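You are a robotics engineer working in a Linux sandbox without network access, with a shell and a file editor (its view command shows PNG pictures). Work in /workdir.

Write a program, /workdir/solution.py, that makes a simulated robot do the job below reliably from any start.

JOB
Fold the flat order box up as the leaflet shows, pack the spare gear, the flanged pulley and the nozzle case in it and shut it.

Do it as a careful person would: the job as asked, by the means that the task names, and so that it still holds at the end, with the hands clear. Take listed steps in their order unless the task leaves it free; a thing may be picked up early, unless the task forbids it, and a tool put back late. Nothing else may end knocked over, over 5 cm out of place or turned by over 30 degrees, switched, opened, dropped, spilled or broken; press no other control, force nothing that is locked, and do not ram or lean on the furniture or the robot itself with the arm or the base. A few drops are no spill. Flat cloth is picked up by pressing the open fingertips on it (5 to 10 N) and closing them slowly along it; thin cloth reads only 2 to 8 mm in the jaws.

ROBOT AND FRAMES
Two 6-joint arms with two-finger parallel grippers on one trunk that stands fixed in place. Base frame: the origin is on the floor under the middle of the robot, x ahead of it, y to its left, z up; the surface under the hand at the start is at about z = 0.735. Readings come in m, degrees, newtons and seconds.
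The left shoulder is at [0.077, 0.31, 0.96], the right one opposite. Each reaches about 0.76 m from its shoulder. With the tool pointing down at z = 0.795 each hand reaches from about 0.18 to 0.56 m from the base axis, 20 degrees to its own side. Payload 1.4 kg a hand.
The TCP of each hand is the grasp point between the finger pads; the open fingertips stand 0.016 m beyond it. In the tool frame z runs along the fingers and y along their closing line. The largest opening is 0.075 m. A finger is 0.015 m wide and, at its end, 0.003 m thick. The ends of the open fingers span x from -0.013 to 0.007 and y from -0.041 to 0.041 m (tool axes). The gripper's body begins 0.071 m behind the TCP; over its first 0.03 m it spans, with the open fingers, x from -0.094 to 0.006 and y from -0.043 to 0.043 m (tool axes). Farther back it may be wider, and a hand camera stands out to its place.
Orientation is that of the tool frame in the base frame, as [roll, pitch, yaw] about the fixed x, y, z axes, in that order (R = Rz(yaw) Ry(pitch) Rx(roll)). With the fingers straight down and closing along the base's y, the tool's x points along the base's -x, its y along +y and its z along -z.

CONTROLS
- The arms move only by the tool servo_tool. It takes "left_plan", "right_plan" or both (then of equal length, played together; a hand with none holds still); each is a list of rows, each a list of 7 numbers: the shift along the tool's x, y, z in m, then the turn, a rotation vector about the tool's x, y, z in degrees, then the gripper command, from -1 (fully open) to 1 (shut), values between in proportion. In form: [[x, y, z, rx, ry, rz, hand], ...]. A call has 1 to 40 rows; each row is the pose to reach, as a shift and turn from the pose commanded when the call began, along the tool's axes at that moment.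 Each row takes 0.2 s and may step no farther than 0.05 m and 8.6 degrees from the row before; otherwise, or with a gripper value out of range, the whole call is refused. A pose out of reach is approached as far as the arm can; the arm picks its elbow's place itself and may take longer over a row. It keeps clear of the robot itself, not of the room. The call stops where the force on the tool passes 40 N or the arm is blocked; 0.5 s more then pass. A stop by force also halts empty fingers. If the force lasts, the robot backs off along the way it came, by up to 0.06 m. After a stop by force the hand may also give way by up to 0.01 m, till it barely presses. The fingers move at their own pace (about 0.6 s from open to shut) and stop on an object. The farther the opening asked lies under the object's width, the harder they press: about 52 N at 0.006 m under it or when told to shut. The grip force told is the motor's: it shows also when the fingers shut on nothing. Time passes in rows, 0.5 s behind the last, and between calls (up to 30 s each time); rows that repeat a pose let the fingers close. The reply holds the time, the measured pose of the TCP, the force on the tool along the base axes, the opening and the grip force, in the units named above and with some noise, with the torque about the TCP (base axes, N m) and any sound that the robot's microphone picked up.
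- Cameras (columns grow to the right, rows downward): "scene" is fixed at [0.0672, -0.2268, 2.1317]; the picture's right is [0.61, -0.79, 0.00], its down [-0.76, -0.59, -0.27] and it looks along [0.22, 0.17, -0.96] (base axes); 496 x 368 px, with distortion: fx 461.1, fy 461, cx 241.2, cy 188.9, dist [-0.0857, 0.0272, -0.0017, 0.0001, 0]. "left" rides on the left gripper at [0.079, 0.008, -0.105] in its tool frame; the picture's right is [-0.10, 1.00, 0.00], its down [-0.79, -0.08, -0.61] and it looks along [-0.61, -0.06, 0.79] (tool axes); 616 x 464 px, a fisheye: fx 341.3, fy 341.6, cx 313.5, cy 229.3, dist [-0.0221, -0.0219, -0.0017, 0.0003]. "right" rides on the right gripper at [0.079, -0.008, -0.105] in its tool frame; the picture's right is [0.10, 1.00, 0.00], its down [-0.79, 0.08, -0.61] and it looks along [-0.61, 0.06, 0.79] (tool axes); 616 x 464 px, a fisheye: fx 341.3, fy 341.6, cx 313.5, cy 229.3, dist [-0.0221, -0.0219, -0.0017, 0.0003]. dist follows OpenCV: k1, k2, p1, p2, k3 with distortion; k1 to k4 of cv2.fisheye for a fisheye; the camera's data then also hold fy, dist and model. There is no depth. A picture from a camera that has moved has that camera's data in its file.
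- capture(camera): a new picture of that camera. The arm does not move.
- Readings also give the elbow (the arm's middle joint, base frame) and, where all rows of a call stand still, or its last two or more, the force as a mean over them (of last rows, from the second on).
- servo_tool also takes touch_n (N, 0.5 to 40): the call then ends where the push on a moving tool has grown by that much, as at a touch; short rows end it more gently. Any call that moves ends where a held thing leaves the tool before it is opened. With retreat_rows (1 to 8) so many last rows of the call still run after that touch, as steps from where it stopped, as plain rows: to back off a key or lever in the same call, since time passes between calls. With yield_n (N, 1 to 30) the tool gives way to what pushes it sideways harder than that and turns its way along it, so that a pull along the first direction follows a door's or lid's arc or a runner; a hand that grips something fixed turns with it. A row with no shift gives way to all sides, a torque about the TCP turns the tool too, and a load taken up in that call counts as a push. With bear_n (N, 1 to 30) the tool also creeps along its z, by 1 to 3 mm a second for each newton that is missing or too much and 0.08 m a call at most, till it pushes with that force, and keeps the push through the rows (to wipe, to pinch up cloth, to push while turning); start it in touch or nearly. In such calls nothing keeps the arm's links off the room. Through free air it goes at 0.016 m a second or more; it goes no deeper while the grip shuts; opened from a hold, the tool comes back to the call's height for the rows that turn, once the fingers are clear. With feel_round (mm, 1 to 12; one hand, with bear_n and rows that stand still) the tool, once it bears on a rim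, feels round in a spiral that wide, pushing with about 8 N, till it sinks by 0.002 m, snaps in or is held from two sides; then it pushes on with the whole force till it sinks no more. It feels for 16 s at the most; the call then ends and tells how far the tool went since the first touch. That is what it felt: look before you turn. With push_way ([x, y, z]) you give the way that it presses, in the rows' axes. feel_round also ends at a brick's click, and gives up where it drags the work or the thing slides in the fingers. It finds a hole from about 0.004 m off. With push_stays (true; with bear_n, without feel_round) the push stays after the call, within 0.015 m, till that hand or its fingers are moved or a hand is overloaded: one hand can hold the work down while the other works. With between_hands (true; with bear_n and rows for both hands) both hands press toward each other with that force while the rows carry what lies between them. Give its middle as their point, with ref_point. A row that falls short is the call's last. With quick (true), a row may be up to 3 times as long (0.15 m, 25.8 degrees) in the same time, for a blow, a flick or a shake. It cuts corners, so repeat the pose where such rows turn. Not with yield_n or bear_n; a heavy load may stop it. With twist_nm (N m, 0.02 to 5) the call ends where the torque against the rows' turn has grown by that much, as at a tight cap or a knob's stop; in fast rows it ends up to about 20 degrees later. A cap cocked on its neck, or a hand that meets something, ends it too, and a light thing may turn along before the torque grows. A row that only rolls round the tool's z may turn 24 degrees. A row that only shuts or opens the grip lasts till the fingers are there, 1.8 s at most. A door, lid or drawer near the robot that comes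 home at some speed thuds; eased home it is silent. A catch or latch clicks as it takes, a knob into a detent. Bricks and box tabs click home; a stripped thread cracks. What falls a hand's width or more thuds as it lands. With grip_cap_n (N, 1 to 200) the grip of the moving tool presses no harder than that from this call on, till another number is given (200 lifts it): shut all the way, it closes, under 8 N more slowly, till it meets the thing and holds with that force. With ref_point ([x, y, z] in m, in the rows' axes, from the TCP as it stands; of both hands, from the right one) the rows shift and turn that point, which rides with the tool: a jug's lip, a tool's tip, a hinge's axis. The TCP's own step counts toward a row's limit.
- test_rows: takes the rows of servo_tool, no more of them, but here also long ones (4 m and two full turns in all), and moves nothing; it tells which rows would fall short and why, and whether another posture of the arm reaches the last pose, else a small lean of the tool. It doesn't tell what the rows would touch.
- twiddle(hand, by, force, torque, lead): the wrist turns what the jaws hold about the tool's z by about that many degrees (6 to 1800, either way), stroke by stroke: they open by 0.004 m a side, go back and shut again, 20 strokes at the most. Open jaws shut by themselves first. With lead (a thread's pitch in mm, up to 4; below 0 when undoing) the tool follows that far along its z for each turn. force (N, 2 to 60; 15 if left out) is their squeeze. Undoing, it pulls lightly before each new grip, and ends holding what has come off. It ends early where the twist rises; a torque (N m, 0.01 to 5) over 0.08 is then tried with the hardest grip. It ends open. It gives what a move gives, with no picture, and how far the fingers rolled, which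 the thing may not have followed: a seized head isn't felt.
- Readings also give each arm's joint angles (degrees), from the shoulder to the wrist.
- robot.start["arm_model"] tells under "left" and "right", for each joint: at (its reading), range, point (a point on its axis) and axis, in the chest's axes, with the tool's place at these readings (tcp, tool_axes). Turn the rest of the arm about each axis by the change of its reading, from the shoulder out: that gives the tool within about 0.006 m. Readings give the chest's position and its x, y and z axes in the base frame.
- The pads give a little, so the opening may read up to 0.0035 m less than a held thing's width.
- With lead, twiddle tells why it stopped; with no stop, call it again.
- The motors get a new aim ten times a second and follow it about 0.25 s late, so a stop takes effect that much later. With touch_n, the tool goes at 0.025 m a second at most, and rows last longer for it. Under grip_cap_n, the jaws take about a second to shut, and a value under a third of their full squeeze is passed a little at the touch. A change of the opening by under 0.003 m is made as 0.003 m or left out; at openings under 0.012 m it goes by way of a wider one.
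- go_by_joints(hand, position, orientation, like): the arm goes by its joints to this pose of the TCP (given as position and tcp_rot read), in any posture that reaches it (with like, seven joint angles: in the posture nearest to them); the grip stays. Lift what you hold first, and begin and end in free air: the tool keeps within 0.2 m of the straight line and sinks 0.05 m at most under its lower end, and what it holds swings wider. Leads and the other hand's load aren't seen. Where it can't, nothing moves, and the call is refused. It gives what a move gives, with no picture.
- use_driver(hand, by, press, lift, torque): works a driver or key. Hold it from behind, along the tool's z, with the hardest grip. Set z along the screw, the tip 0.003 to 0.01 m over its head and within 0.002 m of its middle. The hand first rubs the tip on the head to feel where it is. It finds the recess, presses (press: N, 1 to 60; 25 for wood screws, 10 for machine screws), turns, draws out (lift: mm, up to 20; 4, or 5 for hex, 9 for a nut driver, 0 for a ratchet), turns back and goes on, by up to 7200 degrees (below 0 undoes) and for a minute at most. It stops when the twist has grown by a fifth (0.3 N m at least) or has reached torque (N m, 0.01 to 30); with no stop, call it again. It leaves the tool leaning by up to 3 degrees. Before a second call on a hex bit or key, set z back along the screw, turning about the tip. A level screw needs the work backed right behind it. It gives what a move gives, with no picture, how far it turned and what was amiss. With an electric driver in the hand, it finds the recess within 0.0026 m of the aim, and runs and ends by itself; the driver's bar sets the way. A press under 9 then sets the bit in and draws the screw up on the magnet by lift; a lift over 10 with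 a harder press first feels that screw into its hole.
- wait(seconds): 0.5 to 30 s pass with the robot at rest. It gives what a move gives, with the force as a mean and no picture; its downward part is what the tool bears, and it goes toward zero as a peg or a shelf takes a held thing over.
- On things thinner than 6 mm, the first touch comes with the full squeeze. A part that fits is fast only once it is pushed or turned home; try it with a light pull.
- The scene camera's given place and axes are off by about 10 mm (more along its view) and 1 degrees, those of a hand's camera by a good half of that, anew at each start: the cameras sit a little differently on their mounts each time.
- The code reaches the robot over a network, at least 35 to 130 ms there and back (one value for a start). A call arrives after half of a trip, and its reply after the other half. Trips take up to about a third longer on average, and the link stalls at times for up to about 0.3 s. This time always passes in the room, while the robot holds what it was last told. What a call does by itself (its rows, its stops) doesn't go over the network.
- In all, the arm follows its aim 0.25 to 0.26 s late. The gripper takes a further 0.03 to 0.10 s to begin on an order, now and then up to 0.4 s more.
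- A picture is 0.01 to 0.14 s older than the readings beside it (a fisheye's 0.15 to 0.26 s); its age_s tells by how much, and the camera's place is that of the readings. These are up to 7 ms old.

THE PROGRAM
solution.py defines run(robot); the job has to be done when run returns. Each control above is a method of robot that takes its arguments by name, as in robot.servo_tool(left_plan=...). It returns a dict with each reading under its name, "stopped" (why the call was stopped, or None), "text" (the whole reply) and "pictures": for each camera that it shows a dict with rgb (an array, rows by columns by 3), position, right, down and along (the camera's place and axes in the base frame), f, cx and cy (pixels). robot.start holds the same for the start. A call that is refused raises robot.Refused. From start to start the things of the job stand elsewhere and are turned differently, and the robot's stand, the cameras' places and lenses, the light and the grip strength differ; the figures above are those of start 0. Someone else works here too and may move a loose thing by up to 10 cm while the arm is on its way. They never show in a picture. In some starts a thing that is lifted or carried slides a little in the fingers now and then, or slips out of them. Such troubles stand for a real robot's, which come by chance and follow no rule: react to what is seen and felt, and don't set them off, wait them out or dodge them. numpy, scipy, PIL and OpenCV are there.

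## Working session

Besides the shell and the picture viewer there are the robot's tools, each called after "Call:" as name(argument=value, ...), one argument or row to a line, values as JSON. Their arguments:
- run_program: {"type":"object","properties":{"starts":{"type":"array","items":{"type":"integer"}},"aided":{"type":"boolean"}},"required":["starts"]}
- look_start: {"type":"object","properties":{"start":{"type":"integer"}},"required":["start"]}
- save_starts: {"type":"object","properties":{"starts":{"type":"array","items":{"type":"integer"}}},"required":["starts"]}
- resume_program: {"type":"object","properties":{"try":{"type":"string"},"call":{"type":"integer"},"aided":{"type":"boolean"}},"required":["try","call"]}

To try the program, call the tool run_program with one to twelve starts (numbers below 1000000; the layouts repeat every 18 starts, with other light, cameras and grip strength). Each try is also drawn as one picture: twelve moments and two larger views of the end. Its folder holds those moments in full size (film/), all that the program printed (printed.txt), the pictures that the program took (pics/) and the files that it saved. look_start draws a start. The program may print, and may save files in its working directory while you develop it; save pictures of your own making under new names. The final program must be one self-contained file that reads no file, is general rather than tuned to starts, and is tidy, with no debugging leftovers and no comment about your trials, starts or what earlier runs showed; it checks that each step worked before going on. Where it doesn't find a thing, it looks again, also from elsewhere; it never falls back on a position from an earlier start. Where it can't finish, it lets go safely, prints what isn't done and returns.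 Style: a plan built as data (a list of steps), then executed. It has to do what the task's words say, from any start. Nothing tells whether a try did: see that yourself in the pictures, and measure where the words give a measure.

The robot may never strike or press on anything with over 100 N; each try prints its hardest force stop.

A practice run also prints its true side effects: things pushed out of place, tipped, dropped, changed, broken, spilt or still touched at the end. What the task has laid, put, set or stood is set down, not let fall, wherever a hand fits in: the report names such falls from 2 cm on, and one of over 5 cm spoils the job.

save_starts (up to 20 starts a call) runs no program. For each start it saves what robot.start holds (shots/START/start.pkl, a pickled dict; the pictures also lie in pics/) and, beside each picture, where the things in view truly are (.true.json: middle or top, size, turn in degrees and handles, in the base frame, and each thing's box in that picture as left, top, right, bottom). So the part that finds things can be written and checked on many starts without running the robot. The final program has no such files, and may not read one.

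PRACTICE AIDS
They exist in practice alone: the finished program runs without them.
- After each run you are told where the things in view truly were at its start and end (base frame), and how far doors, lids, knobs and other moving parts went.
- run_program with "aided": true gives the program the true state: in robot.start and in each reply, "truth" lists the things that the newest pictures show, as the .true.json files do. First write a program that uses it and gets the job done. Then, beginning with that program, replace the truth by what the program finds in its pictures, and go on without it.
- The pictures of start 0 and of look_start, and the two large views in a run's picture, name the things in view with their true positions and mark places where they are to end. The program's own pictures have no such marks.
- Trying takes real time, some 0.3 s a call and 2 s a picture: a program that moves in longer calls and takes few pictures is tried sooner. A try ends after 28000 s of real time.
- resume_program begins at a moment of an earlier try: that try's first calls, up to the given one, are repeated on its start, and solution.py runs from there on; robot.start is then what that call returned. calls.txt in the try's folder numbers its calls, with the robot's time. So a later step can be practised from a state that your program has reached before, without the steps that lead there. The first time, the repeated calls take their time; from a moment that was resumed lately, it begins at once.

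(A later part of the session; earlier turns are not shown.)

```bash
cd /workdir; cat src/1_geom.py src/2_move.py
```

```text
"""Fold up a flat mailer box, pack three parts in it and shut it.

The hand cameras keep a model of the box (its place and the angle of every crease) and of the arms' errors up to
date. PLAN lists the steps, each with the place where the box has to lie and the check that tells it is done.
"""
import re
from contextlib import suppress
from copy import copy
from dataclasses import dataclass, replace
from itertools import dropwhile, product

import cv2
import numpy as np
from scipy.ndimage import gaussian_filter1d, maximum_filter, maximum_filter1d, minimum_filter1d
from scipy.spatial import ConvexHull
from scipy.spatial.transform import Rotation

TABLE = 0.735
HANDS = ('left', 'right')
X, Y, Z = np.eye(3)
MM = 1e-3


# ---------------------------------------------------------------- geometry

def unit(v):
    return v / np.linalg.norm(v, axis=-1, keepdims=True)


def turn(axis, degrees):
    """Rotation matrix about a unit axis."""
    x, y, z = axis
    k = np.array([[0, -z, y], [z, 0, -x], [-y, x, 0]])
    a = np.radians(degrees)
    return np.eye(3) + np.sin(a) * k + (1 - np.cos(a)) * k @ k


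def from_vector(w):
    size = np.linalg.norm(w)
    return turn(w / size, size) if size > 1e-12 else np.eye(3)


def to_vector(rot):
    w = np.array([rot[2, 1] - rot[1, 2], rot[0, 2] - rot[2, 0], rot[1, 0] - rot[0, 1]]) / 2
    sine, cosine = np.linalg.norm(w), (np.trace(rot) - 1) / 2
    if cosine < -0.99:
        return Rotation.from_matrix(rot).as_rotvec(degrees=True)
    return w * np.degrees(np.arctan2(sine, cosine)) / max(sine, 1e-12)


def heading(v):
    return np.degrees(np.arctan2(v[1], v[0]))


def wrap(degrees):
    return (degrees + 180) % 360 - 180


def polar(degrees):
    return np.array([np.cos(np.radians(degrees)), np.sin(np.radians(degrees))])


def between(first, last, count):
    return [np.add(first, np.subtract(last, first) * (part + 1) / count) for part in range(count)]


def frame(closing, pointing):
    """Tool axes from the fingers' closing line and the way they point."""
    return np.array([np.cross(closing, pointing), closing, pointing]).T


def attitude(bearing, tilt=0, roll=0):
    """Tool axes: fingers down, then rolled, then tilted so that they point toward the bearing."""
    return turn(Z, bearing) @ turn(Y, -tilt) @ np.diag([-1.0, 1, -1]) @ turn(Z, roll)


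# ---------------------------------------------------------------- the arms

JOINTS = [0, 1, 3, 4, 5, 6]
TIP = np.array([0, 0, 0.016])
WRIST, WRIST_LINK = np.array([-0.044, 0, -0.182]), 0.074
BULK = np.array([[79, 0, -125, 26], [-44, 0, -182, 36], [-84, 35, -100, 12], [-84, -35, -100, 12],
                 [0, 35, -100, 12], [0, -35, -100, 12]]) * MM
HAND = np.array([(x, y, -100, 24) for x in (-74, -42, -10) for y in (-26, 0, 26)]
                + [(-44, 0, z, 36) for z in (-110, -146, -182)] + [(78, 0, -128, 26), (40, 0, -130, 20)]
                + [(-1, 0, -5, 12), (-8, 0, -25, 19), (-12, 0, -55, 28), (-36, 0, -62, 28)]) * MM
TRUNK_FRONT, TRUNK_TOP = 0.17, 0.9
OPEN = 0.075
STIFFNESS = np.radians([80, 80, 80, 10, 10, 10])
FRICTION = np.array([0.15, 0.55, 0.3, 0.33, 0.3, 0.25])

# What the readings leave out, per arm: mean and spread of each group of errors.
ERRORS = {
    'zero': ([0] * 6, [0.8, 1, 1.2, 2.5, 2.5, 2.5]),
    'play': ([0] * 6, [0.08, 0.1, 0.12, 0.25, 0.25, 0.3]),
    'sag': ([0, 0.1, 0.04, 0.4, 0.3, 0], [1e-4, 0.04, 0.08, 0.4, 0.6, 1e-4]),
    'base shift': ([0] * 3, [7, 5, 3]),
    'base turn': ([0.2, -1, 0], [0.4, 0.6, 0.3]),
    'lens shift': ([0] * 3, [4, 4, 4]),
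    'lens turn': ([0] * 3, [0.6, 0.6, 0.6]),
}
ERROR_MEAN, ERROR_SPREAD = (np.concatenate(part) for part in zip(*ERRORS.values()))
ZERO, PLAY, SAG, BASE_SHIFT, BASE_TURN, LENS_SHIFT, LENS_TURN = (
    slice(end - len(mean), end) for (mean, _), end in
    zip(ERRORS.values(), np.cumsum([len(mean) for mean, _ in ERRORS.values()])))


def read_pose(reply, hand):
    rot = Rotation.from_euler('xyz', reply[hand + '_tcp_rot'], degrees=True).as_matrix()
    return np.array(reply[hand + '_position']), rot


def lens_pose(picture):
    axes = np.array([picture['right'], picture['down'], picture['along']]).T
    return np.array(picture['position']), Rotation.from_matrix(axes).as_matrix()


def space_between(balls, others):
    return (np.linalg.norm((balls[:, None] - others)[..., :3], axis=2) - (balls[:, None] + others)[..., 3]).min()


class Arm:
    """Kinematics of one arm, as read and as corrected by the estimated errors."""

    def __init__(self, start, hand):
        model = start['arm_model'][hand]
        origin, axes = np.array(start['chest position']), np.array(start['chest axes']).T
        self.home = np.array(model['at'])[JOINTS]
        self.low, self.high = np.array(model['range'])[JOINTS].T
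        self.points = np.array(model['point'])[JOINTS] @ axes.T + origin
        self.axes = unit(np.array(model['axis'])[JOINTS] @ axes.T)
        self.tcp = axes @ model['tcp'] + origin
        self.rot = Rotation.from_matrix(axes @ np.array(model['tool_axes']).T).as_matrix()
        place, rot = lens_pose(start['pictures'][hand])
        self.mount = self.rot.T @ (place - self.tcp), self.rot.T @ rot
        self.errors = ERROR_MEAN.copy()
        self.offsets = np.r_[(self.home - self.plane_angles(self.tcp + self.rot @ TIP, self.rot, np.zeros(6)))[:5], 0]

    def chain(self, q):
        """TCP, tool axes, and a point on each joint's axis with its direction."""
        rot, shift, points, axes = np.eye(3), np.zeros(3), [], []
        for point, axis, angle in zip(self.points, self.axes, q - self.home):
            points.append(rot @ point + shift)
            axes.append(rot @ axis)
            rot = rot @ turn(axis, angle)
            shift = points[-1] - rot @ point
        return rot @ self.tcp + shift, rot @ self.rot, np.array(points), np.array(axes)

    def torque(self, q, force=None):
        """Torque on the joints from the arm's weight, or from a force and a moment at the fingertips."""
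        tcp, rot, points, axes = self.chain(q)
        if force is not None:
            return np.hstack([np.cross(axes, tcp + rot @ TIP - points), axes]) @ force
        centres = np.array([points[0], points[1:3].mean(0), points[2:4].mean(0), points[4], points[5],
                            tcp + rot @ [-0.035, 0, -0.1]])
        weights = -9.81 * np.array([0, 1.47, 0.98, 0.47, 0.4, 0.6])
        levers = np.array([weights[j:] @ (centres[j:] - points[j]) for j in range(6)])
        return (axes * np.cross(levers, Z)).sum(1)

    def load(self, q, force):
        """Torque on the joints from the arm's weight while the fingertips exert a force."""
        return self.torque(q) - self.torque(q, force)

    def true_pose(self, q, errors=None, load=None):
        """Where the point between the fingertips really is, and the tool's axes."""
        e = self.errors if errors is None else errors
        load = self.torque(q) if load is None else load
        tcp, rot = self.chain(q + e[ZERO] + e[PLAY] + e[SAG] * load)[:2]
        lean, foot = from_vector(e[BASE_TURN]), self.points[0]
        return lean @ (tcp + rot @ TIP - foot) + foot + e[BASE_SHIFT] * MM, lean @ rot

    def true_mount(self, errors=None):
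        """The camera's place and axes in the tool frame, from the point between the fingertips."""
        e = self.errors if errors is None else errors
        return self.mount[0] - TIP + e[LENS_SHIFT] * MM, self.mount[1] @ from_vector(e[LENS_TURN])

    def solve(self, place, rot, q):
        """Joint angles for a TCP pose as read, and how far they miss it."""
        for _ in range(40):
            tcp, now, points, axes = self.chain(q)
            miss = np.r_[place - tcp, 0.2 * np.radians(to_vector(rot @ now.T))]
            if np.linalg.norm(miss) < 1e-5:
                break
            jac = np.hstack([np.cross(axes, tcp - points), 0.2 * axes])
            step = np.degrees(np.linalg.solve(jac @ jac.T + 1e-5 * np.eye(6), jac @ miss))
            q = np.clip(q + step * min(1, 20 / np.abs(step).max()), self.low - 8, self.high + 8)
        return q, np.linalg.norm(miss)

    def posture(self, tip, rot):
        """Joint readings, in closed form and with the elbow up, for a fingertip pose; None if it is out of reach."""
        q = self.plane_angles(*self.levelled(tip, rot), self.offsets)
        return None if q is None else q - self.errors[ZERO] - self.errors[SAG] * self.torque(q)

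    def levelled(self, tip, rot):
        """A true fingertip pose, as it would be if the arm's foot stood where it is read."""
        lean, foot = from_vector(self.errors[BASE_TURN]), self.points[0]
        return lean.T @ (tip - foot - self.errors[BASE_SHIFT] * MM) + foot, lean.T @ rot

    def plane_angles(self, tip, rot, offsets):
        foot, shoulder, elbow, wrist = self.points[:4]
        centre = tip + rot @ WRIST
        bearing = heading(centre - foot)
        ahead, aside, up = turn(Z, -bearing) @ rot[:, 2]
        pitch = np.arctan2(ahead, -up)
        out = np.hypot(*(centre - foot)[:2]) - np.hypot(*(shoulder - foot)[:2]) - WRIST_LINK * np.sin(pitch)
        high = centre[2] - shoulder[2] + WRIST_LINK * np.cos(pitch)
        upper, fore, span = np.linalg.norm(elbow - shoulder), np.linalg.norm(wrist - elbow), np.hypot(out, high)
        if not 0.08 < span < upper + fore - 0.003:
            return None
        rise = np.arctan2(high, out) + np.arccos((upper ** 2 + span ** 2 - fore ** 2) / (2 * upper * span))
        bend = np.arccos((span ** 2 - upper ** 2 - fore ** 2) / (2 * upper * fore))
        side = np.sign(self.axes[0, 2])
        q = np.r_[side * bearing, np.degrees([-rise, bend, rise - bend - pitch, -side * np.arcsin(aside)]), 0] + offsets
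        rest = self.chain(q)[1].T @ rot
        q[5] += heading(rest[:, 0]) * np.sign(self.axes[5] @ self.rot[:, 2])
        return q

    def ease(self, tip, rot, others=None):
        """What a pose leaves to the nearest joint limit in degrees, or to the trunk, the table or other balls in mm."""
        q = self.posture(tip, rot)
        if q is None:
            return -99
        centres = np.vstack([tip + BULK[:, :3] @ rot.T, self.chain(q)[2][3]])
        ahead, _, above = centres.T - np.r_[BULK[:, 3], 0.04]
        room = min(np.maximum(ahead - TRUNK_FRONT, above - TRUNK_TOP).min(), 3 * (above.min() - TABLE) + 0.015)
        if others is not None:
            room = min(room, space_between(self.hull(q), others) - 0.015)
        return min((q - self.low).min(), (self.high - q).min(), q[2] - 25, room / MM)

    def hull(self, q):
        """Balls (centre, radius) that cover the arm and its hand."""
        tcp, rot, points, _ = self.chain(q)
        tip = tcp + rot @ TIP
        line = [points[1], points[2], points[3], tip + rot @ WRIST]
        balls = [np.r_[a + (b - a) * part, 0.04] for a, b in zip(line, line[1:]) for part in np.arange(6) / 6]
        balls.append(np.r_[line[3] + 1.4 * (points[4] - line[3]), 0.036])
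        return np.vstack([balls, np.c_[tip + HAND[:, :3] @ rot.T, HAND[:, 3]]])

    def true_hull(self, q):
        return self.hull(q + self.errors[ZERO]) + np.r_[self.errors[BASE_SHIFT] * MM, 0]

    def solve_true(self, tip, rot, q, force=np.zeros(6)):
        """Joint readings at which the fingertips really have this pose, and how far they miss it."""
        e, (tip, rot) = self.errors, self.levelled(tip, rot)
        real, miss = self.solve(tip - rot @ TIP, rot, q + e[ZERO])
        return real - e[ZERO] - e[PLAY] - e[SAG] * self.load(real, force), miss


# ---------------------------------------------------------------- the box

CARD = 3.0


def mirrored(half):
    return half + [(-x, y) for x, y in reversed(half)]


def box_panels():
    """name: (parent, a point on the crease, the way the flat panel extends from it, outline), in mm.

    The box's frame lies under the middle of its floor, x toward its right side and y toward its lid.
    """
    panels = {
        'floor': (None, (0, 0), (0, 1), mirrored([(91.5, -76.5), (91.5, 76.5)])),
        'front': ('floor', (0, -76.5), (0, -1), mirrored([(93, -124.5), (93, -76.5)])),
        'top': ('front', (0, -124.5), (0, -1), mirrored([(89.5, -131.5), (89.5, -124.5)])),
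        'inner': ('top', (0, -131.5), (0, -1), mirrored([(33, -177.7), (34, -181.5), (68, -181.5), (69, -177.7),
                                                         (86.5, -177.7), (89.5, -131.5)])),
        'back': ('floor', (0, 76.5), (0, 1), mirrored([(91.4, 76.5), (91.4, 124.5)])),
        'lid': ('back', (0, 124.5), (0, 1), mirrored([(87, 124.5), (87, 266.3)])),
        'flap': ('lid', (0, 266.3), (0, 1), mirrored([(81, 266.3), (70, 305.5)])),
    }
    for side, s in (('right', 1), ('left', -1)):
        for name, (parent, (px, py), (dx, dy), outline) in {
            'side': ('floor', (91.5, 0), (1, 0), [(91.5, -73), (139.4, -73), (139.4, 73.4), (91.5, 73.4)]),
            'front ear': (side + ' side', (117, -73), (0, -1),
                          [(95.3, -132.4), (128, -132.4), (138.2, -113), (138.2, -73), (95.3, -73)]),
            'back ear': (side + ' side', (116, 73.4), (0, 1),
                         [(94.1, 73.4), (137.3, 73.4), (137.3, 110), (126.5, 129.5), (94.1, 129.5)]),
            'wing': ('lid', (87, 195), (1, 0), [(87, 132), (97, 135), (107, 144), (117, 159), (125.6, 175),
                                                (125.6, 244), (87, 258.5)]),
        }.items():
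            panels[side + ' ' + name] = (parent, (s * px, py), (s * dx, dy), [(s * x, y) for x, y in outline][::s])
    return panels


PANELS = box_panels()
CREASES = list(PANELS)[1:]


class Box:
    """The box's place on the table and the angles of its creases."""

    def __init__(self, state):
        self.state = np.array(state, float)
        self.origin = np.array([state[0] * MM, state[1] * MM, TABLE])
        self.yaw = state[2]
        self.rot = turn(Z, self.yaw)
        self.angle = dict(zip(CREASES, state[3:]))
        self.frames = {'floor': (self.rot, self.origin)}
        for name in CREASES:
            parent, (px, py), (dx, dy), _ = PANELS[name]
            rot, shift = self.frames[parent]
            pivot = np.array([px, py, CARD / 2]) * MM
            folded = rot @ turn((dy, -dx, 0), self.angle[name])
            self.frames[name] = folded, shift + (rot - folded) @ pivot

    def at(self, points, panel='floor'):
        """Base-frame place of points given in mm on the flat blank, riding with a panel."""
        rot, shift = self.frames[panel]
        return np.asarray(points) * MM @ rot.T + shift

    def way(self, direction, panel='floor'):
        return self.frames[panel][0] @ direction

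    def local(self, points, panel='floor'):
        rot, shift = self.frames[panel]
        return (points - shift) @ rot / MM

    def bent(self, angles):
        return Box(np.r_[self.state[:3], [angles.get(name, self.angle[name]) for name in CREASES]])

    def offset(self, place):
        """The way from here to a place (x and y in mm, and a yaw if it matters), as a shift and a turn."""
        return np.r_[np.subtract(place[:2], self.state[:2]), wrap(place[2] - self.yaw) if len(place) > 2 else 0]

    def toward(self, place, part=1):
        return Box(np.r_[self.state[:3] + part * self.offset(place), self.state[3:]])

    def hinge(self, panel, along=0):
        """A point on a panel's crease, the way the panel would extend if flat, its parent's normal, the axis."""
        parent, (px, py), (dx, dy), _ = PANELS[panel]
        axis = np.array([dy, -dx, 0])
        return (self.at([px, py, CARD / 2] + along * axis, parent),
                *(self.way(direction, parent) for direction in ([dx, dy, 0], Z, axis)))

    def twists(self):
        """How points shift and turn with each value of the state."""
        lines = [(self.origin, Z)] + [self.hinge(name)[::3] for name in CREASES]
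        points, axes = (np.array(part) for part in zip(*lines))
        return np.r_[np.eye(6)[:2] * MM, np.radians(np.c_[np.cross(points, axes), axes])]

    def middle(self, panel):
        return self.at([*np.mean(PANELS[panel][3], 0), CARD / 2], panel)

    def corners(self):
        return np.vstack([self.at(np.c_[outline, np.zeros(len(outline))], name)
                          for name, (*_, outline) in PANELS.items()])

    def top(self):
        return self.corners()[:, 2].max()


# ---------------------------------------------------------------- cameras

def project(picture, points):
    """Pixels of points given in the camera's own axes."""
    k = picture['dist']
    if picture['model'] == 'fisheye':
        radius = np.hypot(points[..., 0], points[..., 1]) + 1e-12
        angle = np.minimum(np.arctan2(radius, points[..., 2]), 1.4)
        a2 = angle * angle
        scale = angle * (1 + a2 * (k[0] + a2 * (k[1] + a2 * (k[2] + a2 * k[3])))) / radius
        x, y = points[..., 0] * scale, points[..., 1] * scale
    else:
        a, b = points[..., 0] / points[..., 2], points[..., 1] / points[..., 2]
        r2 = a * a + b * b
        gain = 1 + r2 * (k[0] + r2 * (k[1] + r2 * k[4]))
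        x = a * gain + 2 * k[2] * a * b + k[3] * (r2 + 2 * a * a)
        y = b * gain + k[2] * (r2 + 2 * b * b) + 2 * k[3] * a * b
    return np.stack([picture['f'] * x + picture['cx'], picture['fy'] * y + picture['cy']], -1)


def sight_lines(picture, pixels):
    """Directions, in a hand camera's own axes, of its pixels."""
    k = picture['dist']
    x, y = (pixels[..., 0] - picture['cx']) / picture['f'], (pixels[..., 1] - picture['cy']) / picture['fy']
    angle = bent = np.hypot(x, y) + 1e-12
    for _ in range(8):
        a2 = angle * angle
        angle = bent / (1 + a2 * (k[0] + a2 * (k[1] + a2 * (k[2] + a2 * k[3]))))
    return np.stack([x / bent * np.sin(angle), y / bent * np.sin(angle), np.cos(angle)], -1)


# ---------------------------------------------------------------- moving

MOST_LEAD = 0.105, 15.5


class Trouble(Exception):
    """A step could not be done."""


@dataclass
class Way:
    """A pose to pass through. What is left out stays as it was.

    tip is the point between the fingertips, force what they are to exert, pace the longest step of a row.
    """
    tip: object = None
    rot: object = None
    width: float = None
    force: object = None
    moment: object = (0, 0, 0)
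    pace: float = 0.02
    spin: float = 6.0
    rows: int = 1

    def but(self, **changes):
        return replace(self, **changes)

    def back(self, distance):
        return self.but(tip=self.tip - self.rot[:, 2] * distance)

    def up(self, height):
        return self.but(tip=self.tip + Z * height)


PARKS = {'left': Way(np.array([0.33, 0.28, 0.92]), attitude(-5, 5), OPEN),
         'right': Way(np.array([0.27, -0.44, 0.95]), attitude(-30), OPEN)}


class Hand:
    """One arm with its aim, the command that brings it there, and its last readings."""

    def __init__(self, start, name):
        self.name, self.arm = name, Arm(start, name)
        self.q = self.arm.home
        self.sense(start)
        self.width = OPEN
        self.rest()

    def sense(self, reply):
        self.q = self.arm.solve(*read_pose(reply, self.name), np.array(reply[self.name + '_joint angles'])[JOINTS])[0]
        self.gap = reply[self.name + '_gripper_width']

    def rest(self):
        """Take the measured pose as the commanded one."""
        self.sent = self.aim = self.q
        self.drift, self.trim, self.force = np.zeros((3, 6))
        self.tip, self.rot = self.arm.true_pose(self.q)

    def learn(self, errors):
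        """Take over a better estimate of the arm's errors; the joints' aim stays."""
        self.arm.errors = errors
        self.tip, self.rot = self.arm.true_pose(self.aim, load=self.arm.load(self.aim, self.force))

    def pose(self):
        return self.arm.true_pose(self.q, load=self.arm.load(self.q, self.force))

    def way(self):
        return Way(self.tip, self.rot)

    def push(self):
        """The force that the fingertips exert, as the joints' lag tells it."""
        jac = np.array([self.arm.torque(self.q, axis) for axis in np.eye(6)[:3]]).T
        weight = 1 / (FRICTION * STIFFNESS)
        extra = (self.sent - self.q) * STIFFNESS - self.arm.torque(self.q, self.force)
        return self.force[:3] + np.linalg.lstsq(jac * weight[:, None], extra * weight, rcond=None)[0]

    def lead(self, q, force):
        """How far the command has to lie beyond the hand for it to exert a force, in m and in degrees."""
        here, ahead = self.arm.chain(q), self.arm.chain(q + self.arm.torque(q, force) / STIFFNESS)
        return np.linalg.norm([ahead[0] - here[0], to_vector(ahead[1] @ here[1].T)], axis=1)

    def trace(self, ways):
        """Rows of (joint aim, opening, force) along straight lines through the ways."""
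        rows, q = [], self.aim
        for way in ways:
            start = self.tip, self.rot, self.width, self.force
            given = way.tip, way.rot, way.width, None if way.force is None else np.r_[way.force, way.moment]
            tip, rot, width, force = (old if new is None else np.array(new, float) for old, new in zip(start, given))
            spin = to_vector(rot @ start[1].T)
            count = int(np.ceil(max(way.rows, np.linalg.norm(tip - start[0]) / way.pace,
                                    np.linalg.norm(spin) / way.spin, np.linalg.norm(force - start[3]) / 3)))
            for part in np.arange(1, count + 1) / count:
                point, effort = start[0] + (tip - start[0]) * part, start[3] + (force - start[3]) * part
                effort = effort / max(1, *self.lead(q, effort) / MOST_LEAD)
                q, miss = self.arm.solve_true(point, from_vector(spin * part) @ start[1], q, effort)
                allowed = np.clip(q, self.arm.low, self.arm.high)
                if miss > 0.002 or np.abs(q - allowed).max() > 5:
                    raise Trouble('the %s hand cannot reach %s' % (self.name, point.round(3).tolist()))
                rows.append((allowed, start[2] + (width - start[2]) * part, effort))
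            self.tip, self.rot, self.width, self.force = tip, rot, width, force
        return rows

    def sweep(self, way, width):
        """Rows that take the joints evenly to a pose, for long ways through free air."""
        tip, rot = way.tip, way.rot
        goal = self.arm.posture(tip, rot)
        if goal is None:
            raise Trouble('the %s hand cannot reach %s' % (self.name, tip.round(3).tolist()))
        goal = np.clip(self.arm.solve_true(tip, rot, goal)[0], self.arm.low, self.arm.high)
        count = int(np.ceil(max(1, np.abs((goal - self.aim) / [4, 4, 6, 7, 7, 7]).max())))
        rows = [(self.aim + (goal - self.aim) * part, width, np.zeros(6)) for part in np.arange(1, count + 1) / count]
        self.tip, self.rot, self.width, self.force = tip, rot, width, np.zeros(6)
        return rows

    def above(self, way, height):
        """The pose raised to a height, or as far toward it as the arm reaches."""
        rise = max(0, height - way.tip[2])
        while rise > 0.01 and self.arm.ease(way.tip + Z * rise, way.rot) < 4:
            rise -= 0.01
        return way.up(rise)

    def route(self, ways, height):
        """Rows that rise to a height, cross over some poses and come down to the last."""
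        start, rows = self.aim, self.trace([self.above(self.way(), height).but(force=[0, 0, 0], pace=0.03)])
        try:
            for way in ways:
                self.aim = rows[-1][0]
                rows += self.sweep(self.above(way, height), self.width if ways[-1].width is None else ways[-1].width)
            self.aim = rows[-1][0]
            return rows + self.trace([Way(ways[-1].tip)])
        finally:
            self.aim = start

    def commands(self, rows):
        """Joint commands for rows, leading the aim by what friction and the wanted force take."""
        out = []
        for q, width, force in rows:
            step = q - self.aim
            self.drift = np.clip(self.drift + step / 0.15, -1, 1)
            self.trim = self.trim * np.exp(-np.abs(step).max() / 15)
            self.aim = q
            out.append((q + self.drift * FRICTION + self.trim + self.arm.torque(q, force) / STIFFNESS, width))
        return out

    def plan(self, commands):
        """Joint commands as the rows of one call."""
        rows, (place, axes) = [], self.arm.chain(self.sent)[:2]
        for self.sent, width in commands:
            tcp, rot = self.arm.chain(self.sent)[:2]
            grip = np.clip(1 - 2 * width / OPEN, -1, 1)
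            rows.append(np.r_[axes.T @ (tcp - place), to_vector(axes.T @ rot), grip].tolist())
        return rows

    def correct(self):
        """Lead the joints that have come to rest beside their aim a little farther."""
        miss = self.aim - self.q
        way = np.where(np.abs(miss) > [0.08, 0.1, 0.1, 0.15, 0.15, 0.3], np.sign(miss), 0)
        onward = way * self.drift > 0
        self.trim = self.trim + np.where(onward, 0.8, 0.2) * miss * np.abs(way)
        self.drift = np.where(onward | (way == 0), self.drift, 0.5 * way)


def short_rows(plans):
    """Joint commands of equal length for all hands, each list led by the present one, in steps that a row may take."""
    length = max(map(len, plans.values()))
    plans = {hand: [(hand.sent, plan[0][1])] + plan + plan[-1:] * (length - len(plan)) for hand, plan in plans.items()}
    rows = {hand: plan[:1] for hand, plan in plans.items()}
    for k in range(length):
        parts = 1
        for hand, plan in plans.items():
            a, b = hand.arm.chain(plan[k][0]), hand.arm.chain(plan[k + 1][0])
            parts = max(parts, np.linalg.norm(a[0] - b[0]) / 0.045, np.linalg.norm(to_vector(a[1].T @ b[1])) / 8)
        for hand, plan in plans.items():
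            rows[hand] += [(q, plan[k + 1][1]) for q in between(plan[k][0], plan[k + 1][0], int(np.ceil(parts)))]
    return rows


class Rig:
    """Both arms."""

    def __init__(self, robot):
        self.robot = robot
        self.hands = {name: Hand(robot.start, name) for name in HANDS}
        self.left, self.right = self.hands['left'], self.hands['right']
        self.reply, self.clicks = robot.start, 0

    def other(self, hand):
        return self.left if hand is self.right else self.right

    def call(self, control, **arguments):
        try:
            self.reply = getattr(self.robot, control)(**arguments)
        except self.robot.Refused as refusal:
            raise Trouble('a move was refused: %s' % refusal) from None
        self.clicks += self.reply['text'].count('click')
        for hand in self.hands.values():
            hand.sense(self.reply)

    def send(self, plans, **options):
        """Play joint commands, {hand: [(joints, opening)]}, in as few calls as the limits allow."""
        rows = short_rows(plans)
        for first in range(1, max(map(len, rows.values())), 40):
            self.call('servo_tool', **options,
                      **{hand.name + '_plan': hand.plan(part[first:first + 40]) for hand, part in rows.items()})
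            why, text = self.reply['stopped'], self.reply['text']
            row = re.search(r'row (\d+)', why or text)
            last = first + int(row.group(1)) - 1 if row else first
            if why and 'left the tool' in why:
                remainder = {hand: rows[hand][last:] if hand in rows else [(hand.sent, hand.width)]
                             for hand in self.hands.values()}
                for hand in remainder:
                    hand.sent = hand.q
                return self.send(remainder, **options)
            if why:
                for hand in self.hands.values():
                    hand.rest()
                raise Trouble('a move was stopped: %s' % why)
            if 'short by' in text:
                for hand, part in rows.items():
                    hand.rest()
                    hand.sent = (part[last][0] + part[last - (hand.name + ' hand out' in text)][0]) / 2
                raise Trouble('a move fell short')

    def rebase(self, hand):
        """Make the pose at which a hand stands free its commanded pose."""
        place, rot, angles = (self.reply[hand.name + key] for key in ('_position', '_tcp_rot', '_joint angles'))
        q = hand.q
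        self.call('go_by_joints', hand=hand.name, position=place, orientation=rot, like=angles)
        hand.rest()
        hand.sent = q

    def move(self, hand, *ways, settle=0, **options):
        self.send({hand: hand.commands(hand.trace(ways))}, **options)
        self.settle(hand, settle)

    def travel(self, hand, way, height, settle=0):
        """Cross over to a pose; go higher up or round about if the other arm is in the way."""
        others, routes = self.other(hand).arm.hull(self.other(hand).sent), []
        for route in ([way], height), ([way], height + 0.06), ([PARKS[hand.name], way], height):
            spaces = [space_between(hand.arm.hull(q), others) for q, *_ in copy(hand).route(*route)]
            routes.append((min(spaces), route))
            if min(spaces) > min(0.03, spaces[0], spaces[-1]) - 0.004:
                break
        self.send({hand: hand.commands(hand.route(*max(routes, key=lambda pair: pair[0])[1]))})
        self.settle(hand, settle)

    def both(self, left, right, **options):
        self.send({hand: hand.commands(hand.trace(ways)) for hand, ways in ((self.left, left), (self.right, right))},
                  **options)

    def settle(self, hand, times, within=0.001):
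        for _ in range(times):
            if np.linalg.norm(hand.pose()[0] - hand.tip) < within:
                break
            hand.correct()
            self.send({hand: hand.commands([(hand.aim, hand.width, hand.force)])})
```

```bash
cd /workdir; cat src/4_steps.py | head -330
```

```text
# ---------------------------------------------------------------- poses on the box

SLACK = [0, 0, 0]


def sole(rot):
    """How far the lowest corner of the shut fingertips lies under the point between them."""
    return -min((rot @ [x, y, 0])[2] for x in (-0.007, 0.005) for y in (-0.0025, 0.0025))


def touch_pose(box, spot, bearing, tilt, roll=0):
    """Fingertips set down on a spot (x, y, z in the box's frame)."""
    rot = attitude(box.yaw + bearing, tilt, roll)
    return Way(box.at(spot) + Z * sole(rot), rot)


def pinch_pose(box, panel, angle, along, out, lean, flip):
    """Fingers on both faces of a panel, pointing at its crease."""
    hinge, flat, normal, axis = box.hinge(panel, along)
    outward, normal = turn(axis, angle) @ flat, turn(axis, angle) @ normal
    return Way(hinge + outward * out * MM, frame(normal * flip, turn(normal, lean) @ -outward))


def front_pose(box, point, tilt, gap, lean, force=(0, 0), moment=0):
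    """Fingers astride the front wall, the inner one at a point (mm inward of the front crease, and up)."""
    across, pointing = box.way(turn(X, tilt) @ Y), box.way(turn(X, tilt) @ -Z)
    tip = box.at([0, point[0] + PANELS['front'][1][1], point[1]]) - across * gap * MM / 2
    return Way(tip, frame(-across, turn(across, lean) @ pointing), gap * MM, box.way(np.r_[0, force]),
               box.way(-X) * moment, pace=0.006)


def tipped(box, way, angle):
    """A pose that rides with the tray as it is tipped over its front edge."""
    tilt, edge = turn(box.way(X), angle), box.at([0, -78, 0])
    return way.but(tip=edge + tilt @ (way.tip - edge), rot=tilt @ way.rot)


def wall_pose(box, press=0):
    """Fingers pinching the finished front wall."""
    return front_pose(box, (8.5, 22), 0, 10, 30).but(width=None, force=-press * Z, pace=0.02)


def flap_pose(box, angles, along, lean, flip):
    back, lid, flap = angles
    return pinch_pose(box.bent({'back': back, 'lid': lid}), 'flap', flap, along, 20, lean, flip)


# ---------------------------------------------------------------- holding and moving the box

def steady(job, hand, spot, bearing, tilt, roll=0, press=9):
    """Hold the box down with shut fingertips."""
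    if job.holds.get(hand) == spot:
        return
    job.release(hand)

    def pose():
        return touch_pose(job.box, spot, bearing, tilt, roll).but(width=0)

    job.near(hand, pose().up(0.015))
    job.move(hand, pose().but(pace=0.004), Way(force=-press * Z))
    job.holds[hand] = spot


def take_wall(job):
    """Hold the tray by its front wall with the left hand."""
    hand = job.left
    if job.holds.get(hand) != 'wall':
        job.release(hand)
        job.near(hand, wall_pose(job.box).back(0.045).but(width=0.04), height=TABLE + 0.085)
        job.move(hand, wall_pose(job.box).but(pace=0.01), Way(width=0, rows=4))
        job.holds[hand] = 'wall'
    if not 0.006 < hand.gap < 0.016:
        raise Trouble('the left hand does not hold the front wall')


def carry_tray(job, place):
    job.park(job.right)
    take_wall(job)
    box = job.box
    job.move(job.left, *[wall_pose(box.toward(place, part), 0.5).but(spin=5) for part in np.linspace(0, 1, 6)],
             wall_pose(box.toward(place), 8))
    job.expect(place=place, shift=5)


def carry_blank(job, place):
    """Pinch the raised right side and take the card to a place by it."""
    hand, panel = job.right, 'right side'
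    job.park(job.left)
    job.release(hand)
    start = job.box.angle[panel]
    slope = max(start, min(start + 22, 80))

    def pose(box, angle, along, lean, flip):
        return pinch_pose(box, panel, angle, along, 26, lean, flip).but(spin=4)

    def entry(along, lean, flip):
        way, under = pose(job.box, slope, along, lean, flip), 48 * polar(slope - job.box.angle[panel])[1] - 7
        return way.but(tip=way.tip - way.rot[:, 1] * flip * max(0, under) * MM, width=0.03, pace=0.008)

    last, *option = job.choose(
        hand, product((min(slope, start + 10), max(slope, 80)), (-40, 0, 40), range(-30, 31, 15), (1, -1)),
        lambda last, *o: [entry(*o).back(0.04)] + [pose(job.box.toward(place, part), slope + (last - slope) * part, *o)
                                                   for part in (0, 0.5, 1)],
        cost=lambda last, along, lean, flip: 0.2 * last + 0.1 * abs(along) + 0.1 * abs(lean), enough=15)
    job.near(hand, entry(*option).back(0.04), within=0.03)
    box = job.box
    job.move(hand, entry(*option).back(0.03), settle=1)
    job.move(hand, entry(*option), Way(width=0.008, rows=2), pose(box, slope, *option).but(width=0, rows=2), Way(rows=2))
    job.holds[hand] = 'side'
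    if hand.gap < 0.0015:
        raise Trouble('the right side is not in the fingers')
    job.move(hand, *[pose(box.toward(place, part), slope + (last - slope) * part, *option).but(force=-Z)
                     for part in np.linspace(0, 1, 6)], Way(force=SLACK), settle=2)
    job.expect({panel: (last, 6)}, place, shift=5)


def slide_blank(job, place):
    """Press the fingertips on the floor and draw the flat card over the table."""
    hand = job.right
    job.park(job.left)
    job.release(hand)

    def pose(box, x, y, bearing, tilt):
        return touch_pose(box, (x, y, CARD), bearing, tilt).but(width=0.05)

    option = job.choose(hand, product((0, 40), (0, 30), range(0, 360, 30), (0, 15, 30)),
                        lambda *o: [pose(job.box.toward(place, part), *o) for part in (0, 1)],
                        cost=lambda x, y, bearing, tilt: 0.05 * (x + y) + 0.1 * tilt)
    job.near(hand, pose(job.box, *option).up(0.03), within=0.03)
    start, end = pose(job.box, *option), pose(job.box.toward(place), *option)
    pull = unit(end.tip - start.tip) * 3.5
    job.move(hand, start.up(0.005).but(pace=0.01), start.but(pace=0.003), Way(force=-9 * Z), Way(force=pull - 9 * Z),
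             end.but(pace=0.01), Way(force=-9 * Z))
    job.move(hand, Way(force=SLACK), end.up(0.07))
    job.expect(place=place, shift=8)
    job.look(hand)


# ---------------------------------------------------------------- sides and ears

def rise(box, panel):
    return box.angle[panel] + (box.angle['inner'] if panel == 'top' else 0)


def prise(job, panel):
    """Start a panel off the table: one finger pins the card, the other grips the panel's edge, and the hand rocks."""
    hand, press, rock = job.right, 22, 33
    length, spots, inset = (53.2, (-18, 18), 2.5) if panel == 'top' else (48, (-45, 0, 45), 0)
    job.park(job.left)
    job.release(hand)
    start = np.radians(max(0, rise(job.box, panel)))
    behind = 69 - length * np.cos(start)

    def pose(angle, span, along, lean, flip, push=0, share=0, draw=0):
        hinge, flat, normal, axis = job.box.hinge(panel, along)
        across, up = turn(axis, angle) @ flat, turn(axis, angle) @ normal
        pin = hinge + (normal * CARD / 2 - flat * (behind - inset)) * MM
        return Way(pin + across * span / 2, frame(across * flip, turn(across, lean) @ -up),
                   force=-push * Z - draw * flat, moment=np.cross(across * span * (share - 0.5), -push * Z))

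    def span_at(angle):
        slope = np.arctan2(length * np.sin(start), behind + length * np.cos(start))
        sight = slope + np.radians(angle)
        return (behind * np.cos(sight) + np.sqrt(length ** 2 - (behind * np.sin(sight)) ** 2)) * np.cos(slope) * MM

    option = job.choose(hand, product(spots, (-15, -8, 0, 8, 15), (1, -1)),
                        lambda *o: [pose(angle, 0.07, *o) for angle in (0, rock)],
                        cost=lambda along, lean, flip: 0.4 * abs(lean), enough=25)
    job.near(hand, pose(-2.3, OPEN, *option).up(0.015 + length * MM * np.sin(start)).but(width=OPEN))
    down = pose(-2.3, OPEN, *option)
    job.move(hand, down.up(0.005).but(pace=0.006), settle=2)
    job.move(hand, down.but(pace=0.003), pose(-2.3, OPEN, *option, 5, 0.5), pose(-2.3, OPEN, *option, press, 0.4))
    job.move(hand, Way(width=0.05), pose(-2.3, 0.068, *option, press, 0.4).but(rows=3), grip_cap_n=10)
    job.move(hand, pose(-2.3, 0.068, *option, press, 0.15).but(rows=4))
    lead = hand.gap - span_at(0) - 0.005
    job.move(hand, *[pose(angle, span_at(angle), *option, press - 7 * max(0, 1.5 * angle / rock - 0.5), draw=4)
                     .but(width=span_at(angle) + lead, spin=9) for angle in np.linspace(0, rock, 9)])
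    job.move(hand, Way(width=OPEN, force=SLACK),
             Way(hand.tip + Z * 0.05 + job.box.hinge(panel)[1] * 0.005, pose(10, 0.07, *option).rot), grip_cap_n=200)
    job.expect({'top': (12, 6), 'inner': (2, 2)} if panel == 'top' else {panel: (20 + 0.6 * np.degrees(start), 12)})
    job.glance(hand, panel)


def fold_side(job, panel):
    """Push a side up and far over with the shut fingers, and press it there until the crease has set."""
    hand = job.right
    steady(job, job.left, (5, -105, CARD), 95, 48, -90, press=15)
    job.release(hand)

    def pose(angle, along, tilt, lean, flip, start, press=0, clear=0):
        hinge, flat, normal, axis = job.box.hinge(panel, along)
        tilt, out = tilt * np.clip((110 - angle) / 40, 0, 1), 39 if angle < 80 else 42
        outward, inner = turn(axis, angle) @ flat, turn(axis, angle) @ normal
        across, up = turn(axis, tilt) @ flat, turn(axis, tilt) @ normal
        if angle >= 90 + tilt:
            lever, tip = out, outward * out - inner * (2.5 + 1.5 * polar(angle)[1])
        else:
            lever, tip = 48, outward * 48 - inner * 1.5 + across * 3.5 - up * (48 - out)
        push = turn(axis, max(angle + 90, min(150, angle + 125))) @ flat
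        moment = 0.14 * np.clip((angle - start) / (15 + 0.6 * start), 0, 1)
        return Way(hinge + (tip + across * clear) * MM, frame(across * flip, turn(across, lean) @ -up), 0,
                   push * moment / (lever * MM * (push @ inner)) + press * (turn(axis, 258) @ flat), pace=0.008)

    start = job.box.angle[panel]
    option = job.choose(hand, product((-20, 0, 20), (-10, 0, 10), (-15, 0, 15), (1, -1)),
                        lambda *o: [pose(angle, *o, start, clear=8) for angle in (start, 90, 145)],
                        cost=lambda along, tilt, lean, flip: 0.2 * abs(tilt + 10) + 0.1 * abs(lean) + 0.05 * abs(along))
    job.near(hand, pose(start, *option, start, clear=10).up(0.03))
    start = job.box.angle[panel]
    job.move(hand, pose(start, *option, start, clear=8), settle=1)
    job.move(hand, *[pose(angle, *option, start) for angle in np.linspace(start, 138, 10)],
             pose(142, *option, start, press=7).but(rows=2))
    before, downward = hand.pose()[0], turn(job.box.hinge(panel)[3], 145) @ Z
    for _ in range(10):
        job.move(hand, pose(150, *option, start, press=21).but(rows=3))
        if (hand.pose()[0] - before) @ downward > 0.005:
            break
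    job.move(hand, *[pose(angle, *option, start).but(force=SLACK, pace=0.012) for angle in (138, 120, 100, 80)],
             pose(75, *option, start).up(0.06).but(force=SLACK, pace=0.02))
    side = panel.split()[0]
    job.expect({panel: (87, 8), side + ' front ear': (-14, 6), side + ' back ear': (-14, 6)})
    job.glance(hand, panel, side + ' front ear', side + ' back ear')


def fold_ear(job, panel, lean, flip, farthest, hold):
    """Pinch an ear from above and roll it round its crease."""
    hand, side = job.right, PANELS[panel][0]
    steady(job, job.left, *hold)
    job.release(hand)

    def pose(angle):
        box = job.box.bent({side: 91})
        axis = box.hinge(panel)[3]
        upward = np.sign(axis[2])
        way = pinch_pose(box, panel, angle, 6 * upward, 45, 0, flip)
        closing = way.rot[:, 1]
        return way.but(rot=frame(closing, turn(closing * flip, lean) @ (-axis * upward)), spin=8)

    def entry():
        start = max(-4, job.box.angle[panel])
        return start, pose(start).but(width=min(OPEN, 0.036 + 0.002 * (start - job.box.angle[panel])), pace=0.01)

    job.near(hand, entry()[1].up(0.04))
    start, way = entry()
    job.move(hand, way.up(0.03), way, Way(width=0, rows=5))
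    job.move(hand, *[pose(angle) for angle in np.linspace(start, farthest, 12)])
    job.move(hand, *[pose(angle) for angle in np.linspace(farthest, 96, 6)], Way(width=0.02, rows=3),
             pose(96).up(0.055))
    job.expect({panel: (84, 10)}, loosen={side: 2})
    job.glance(hand, panel, side)


# ---------------------------------------------------------------- the double front wall

FRONT_MOMENT, TOP_MOMENT = 0.19, 0.125


def strip_point(front, curl, out):
    """A point on the outside of the inner wall, seen along the creases, in mm from the front crease."""
    top = front + min(90, max(0.7 * curl, curl - 13))
    return ([0, CARD / 2] + 48 * polar(180 - front) + 7 * polar(180 - top) + out * polar(180 - front - curl)
            + CARD / 2 * polar(270 - front - curl))


def moment_of(lever, force):
    return (lever[1] * force[0] - lever[0] * force[1]) * MM


def pin_floor(job):
    job.release(job.left)
    steady(job, job.right, (0, 40, CARD), -102, 44, press=18)


def curl_front(job):
    """Push the inner wall up by its edge, so that it stays standing."""
    hand = job.left
    pin_floor(job)

    def path():
        def edge(curl, depth, push, tilt=20, clear=0):
            point = strip_point(0, curl, 46.2) + depth * polar(tilt - 90) - [3.3 + clear, 0]
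            return front_pose(job.box, point, tilt, 0, 12, (push, 0))

        start = rise(job.box, 'top')
        rising = [edge(start, 4.5, 0, clear=8), edge(start, 4.5, 1.5)]
        rising += [edge(*row) for row in ((22, 4.5, 4.5), (35, 5, 6), (50, 6, 6), (62, 8, 5.5, 14)) if row[0] > start]
        return rising + [front_pose(job.box, (y, z), 5, 0, 12, force) for y, z, force in (
            (-58, 36, (5, -1.5)), (-46, 34, (5, -1)), (-34, 32, (4.5, -1)), (-24, 30, (4, -1.5)),
            (-45, 32, (1.5, 0)), (-65, 32, (0, 0)), (-80, 32, (0, 0)))]

    job.near(hand, path()[0].up(0.025))
    ways = path()
    job.move(hand, ways[0].up(0.01), settle=2)
    job.move(hand, ways[0].but(pace=0.004), settle=1)
    job.move(hand, *ways[1:], Way(ways[-1].tip + Z * 0.06 - job.box.way(Y) * 0.02))
    job.expect({'top': (58, 12), 'inner': (2, 2), 'front': (0.5, 1.5)})
    job.glance(hand, 'top')


def lift_front(job):
    """Pinch the standing inner wall and draw the front wall up by it."""
    hand = job.left
    pin_floor(job)

    def path():
        start, ways = rise(job.box, 'top'), []
        for front, slope, share in ((0, start, 0), (15, start + 12, 1), (30, 82, 1), (45, 89, 1), (60, 93, 1),
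                                    (78, 95, 1), (55, 92, 0.4), (38, 90, 0)):
            point = strip_point(front, slope - front, 26) - CARD / 2 * polar(270 - slope)
            spring = TOP_MOMENT * (slope - front - start) / 67
            force = polar(90 - front) * (FRONT_MOMENT * share - spring) / 0.048
            ways.append(front_pose(job.box, point, 90 - slope, 0, 20, force,
                                   spring - moment_of(point - 48 * polar(180 - front), force)))
        return ways

    job.near(hand, path()[0].back(0.04).but(width=0.03))
    ways = path()
    job.move(hand, ways[0].but(width=0.03, pace=0.008), Way(width=0, rows=4))
    job.move(hand, *ways[1:])
    job.move(hand, Way(width=0.04, force=SLACK, rows=3), hand.way().up(0.06))
    job.expect({'front': (36, 10), 'top': (50, 10), 'inner': (2, 2)})
    job.glance(hand, 'front', 'top')


def follow(job, hand, ways, axes):
    """Go through poses one by one, and make up along some axes for what the hand fell behind at the last."""
    bias = np.zeros(3)
    for way, along in zip(ways, axes):
```

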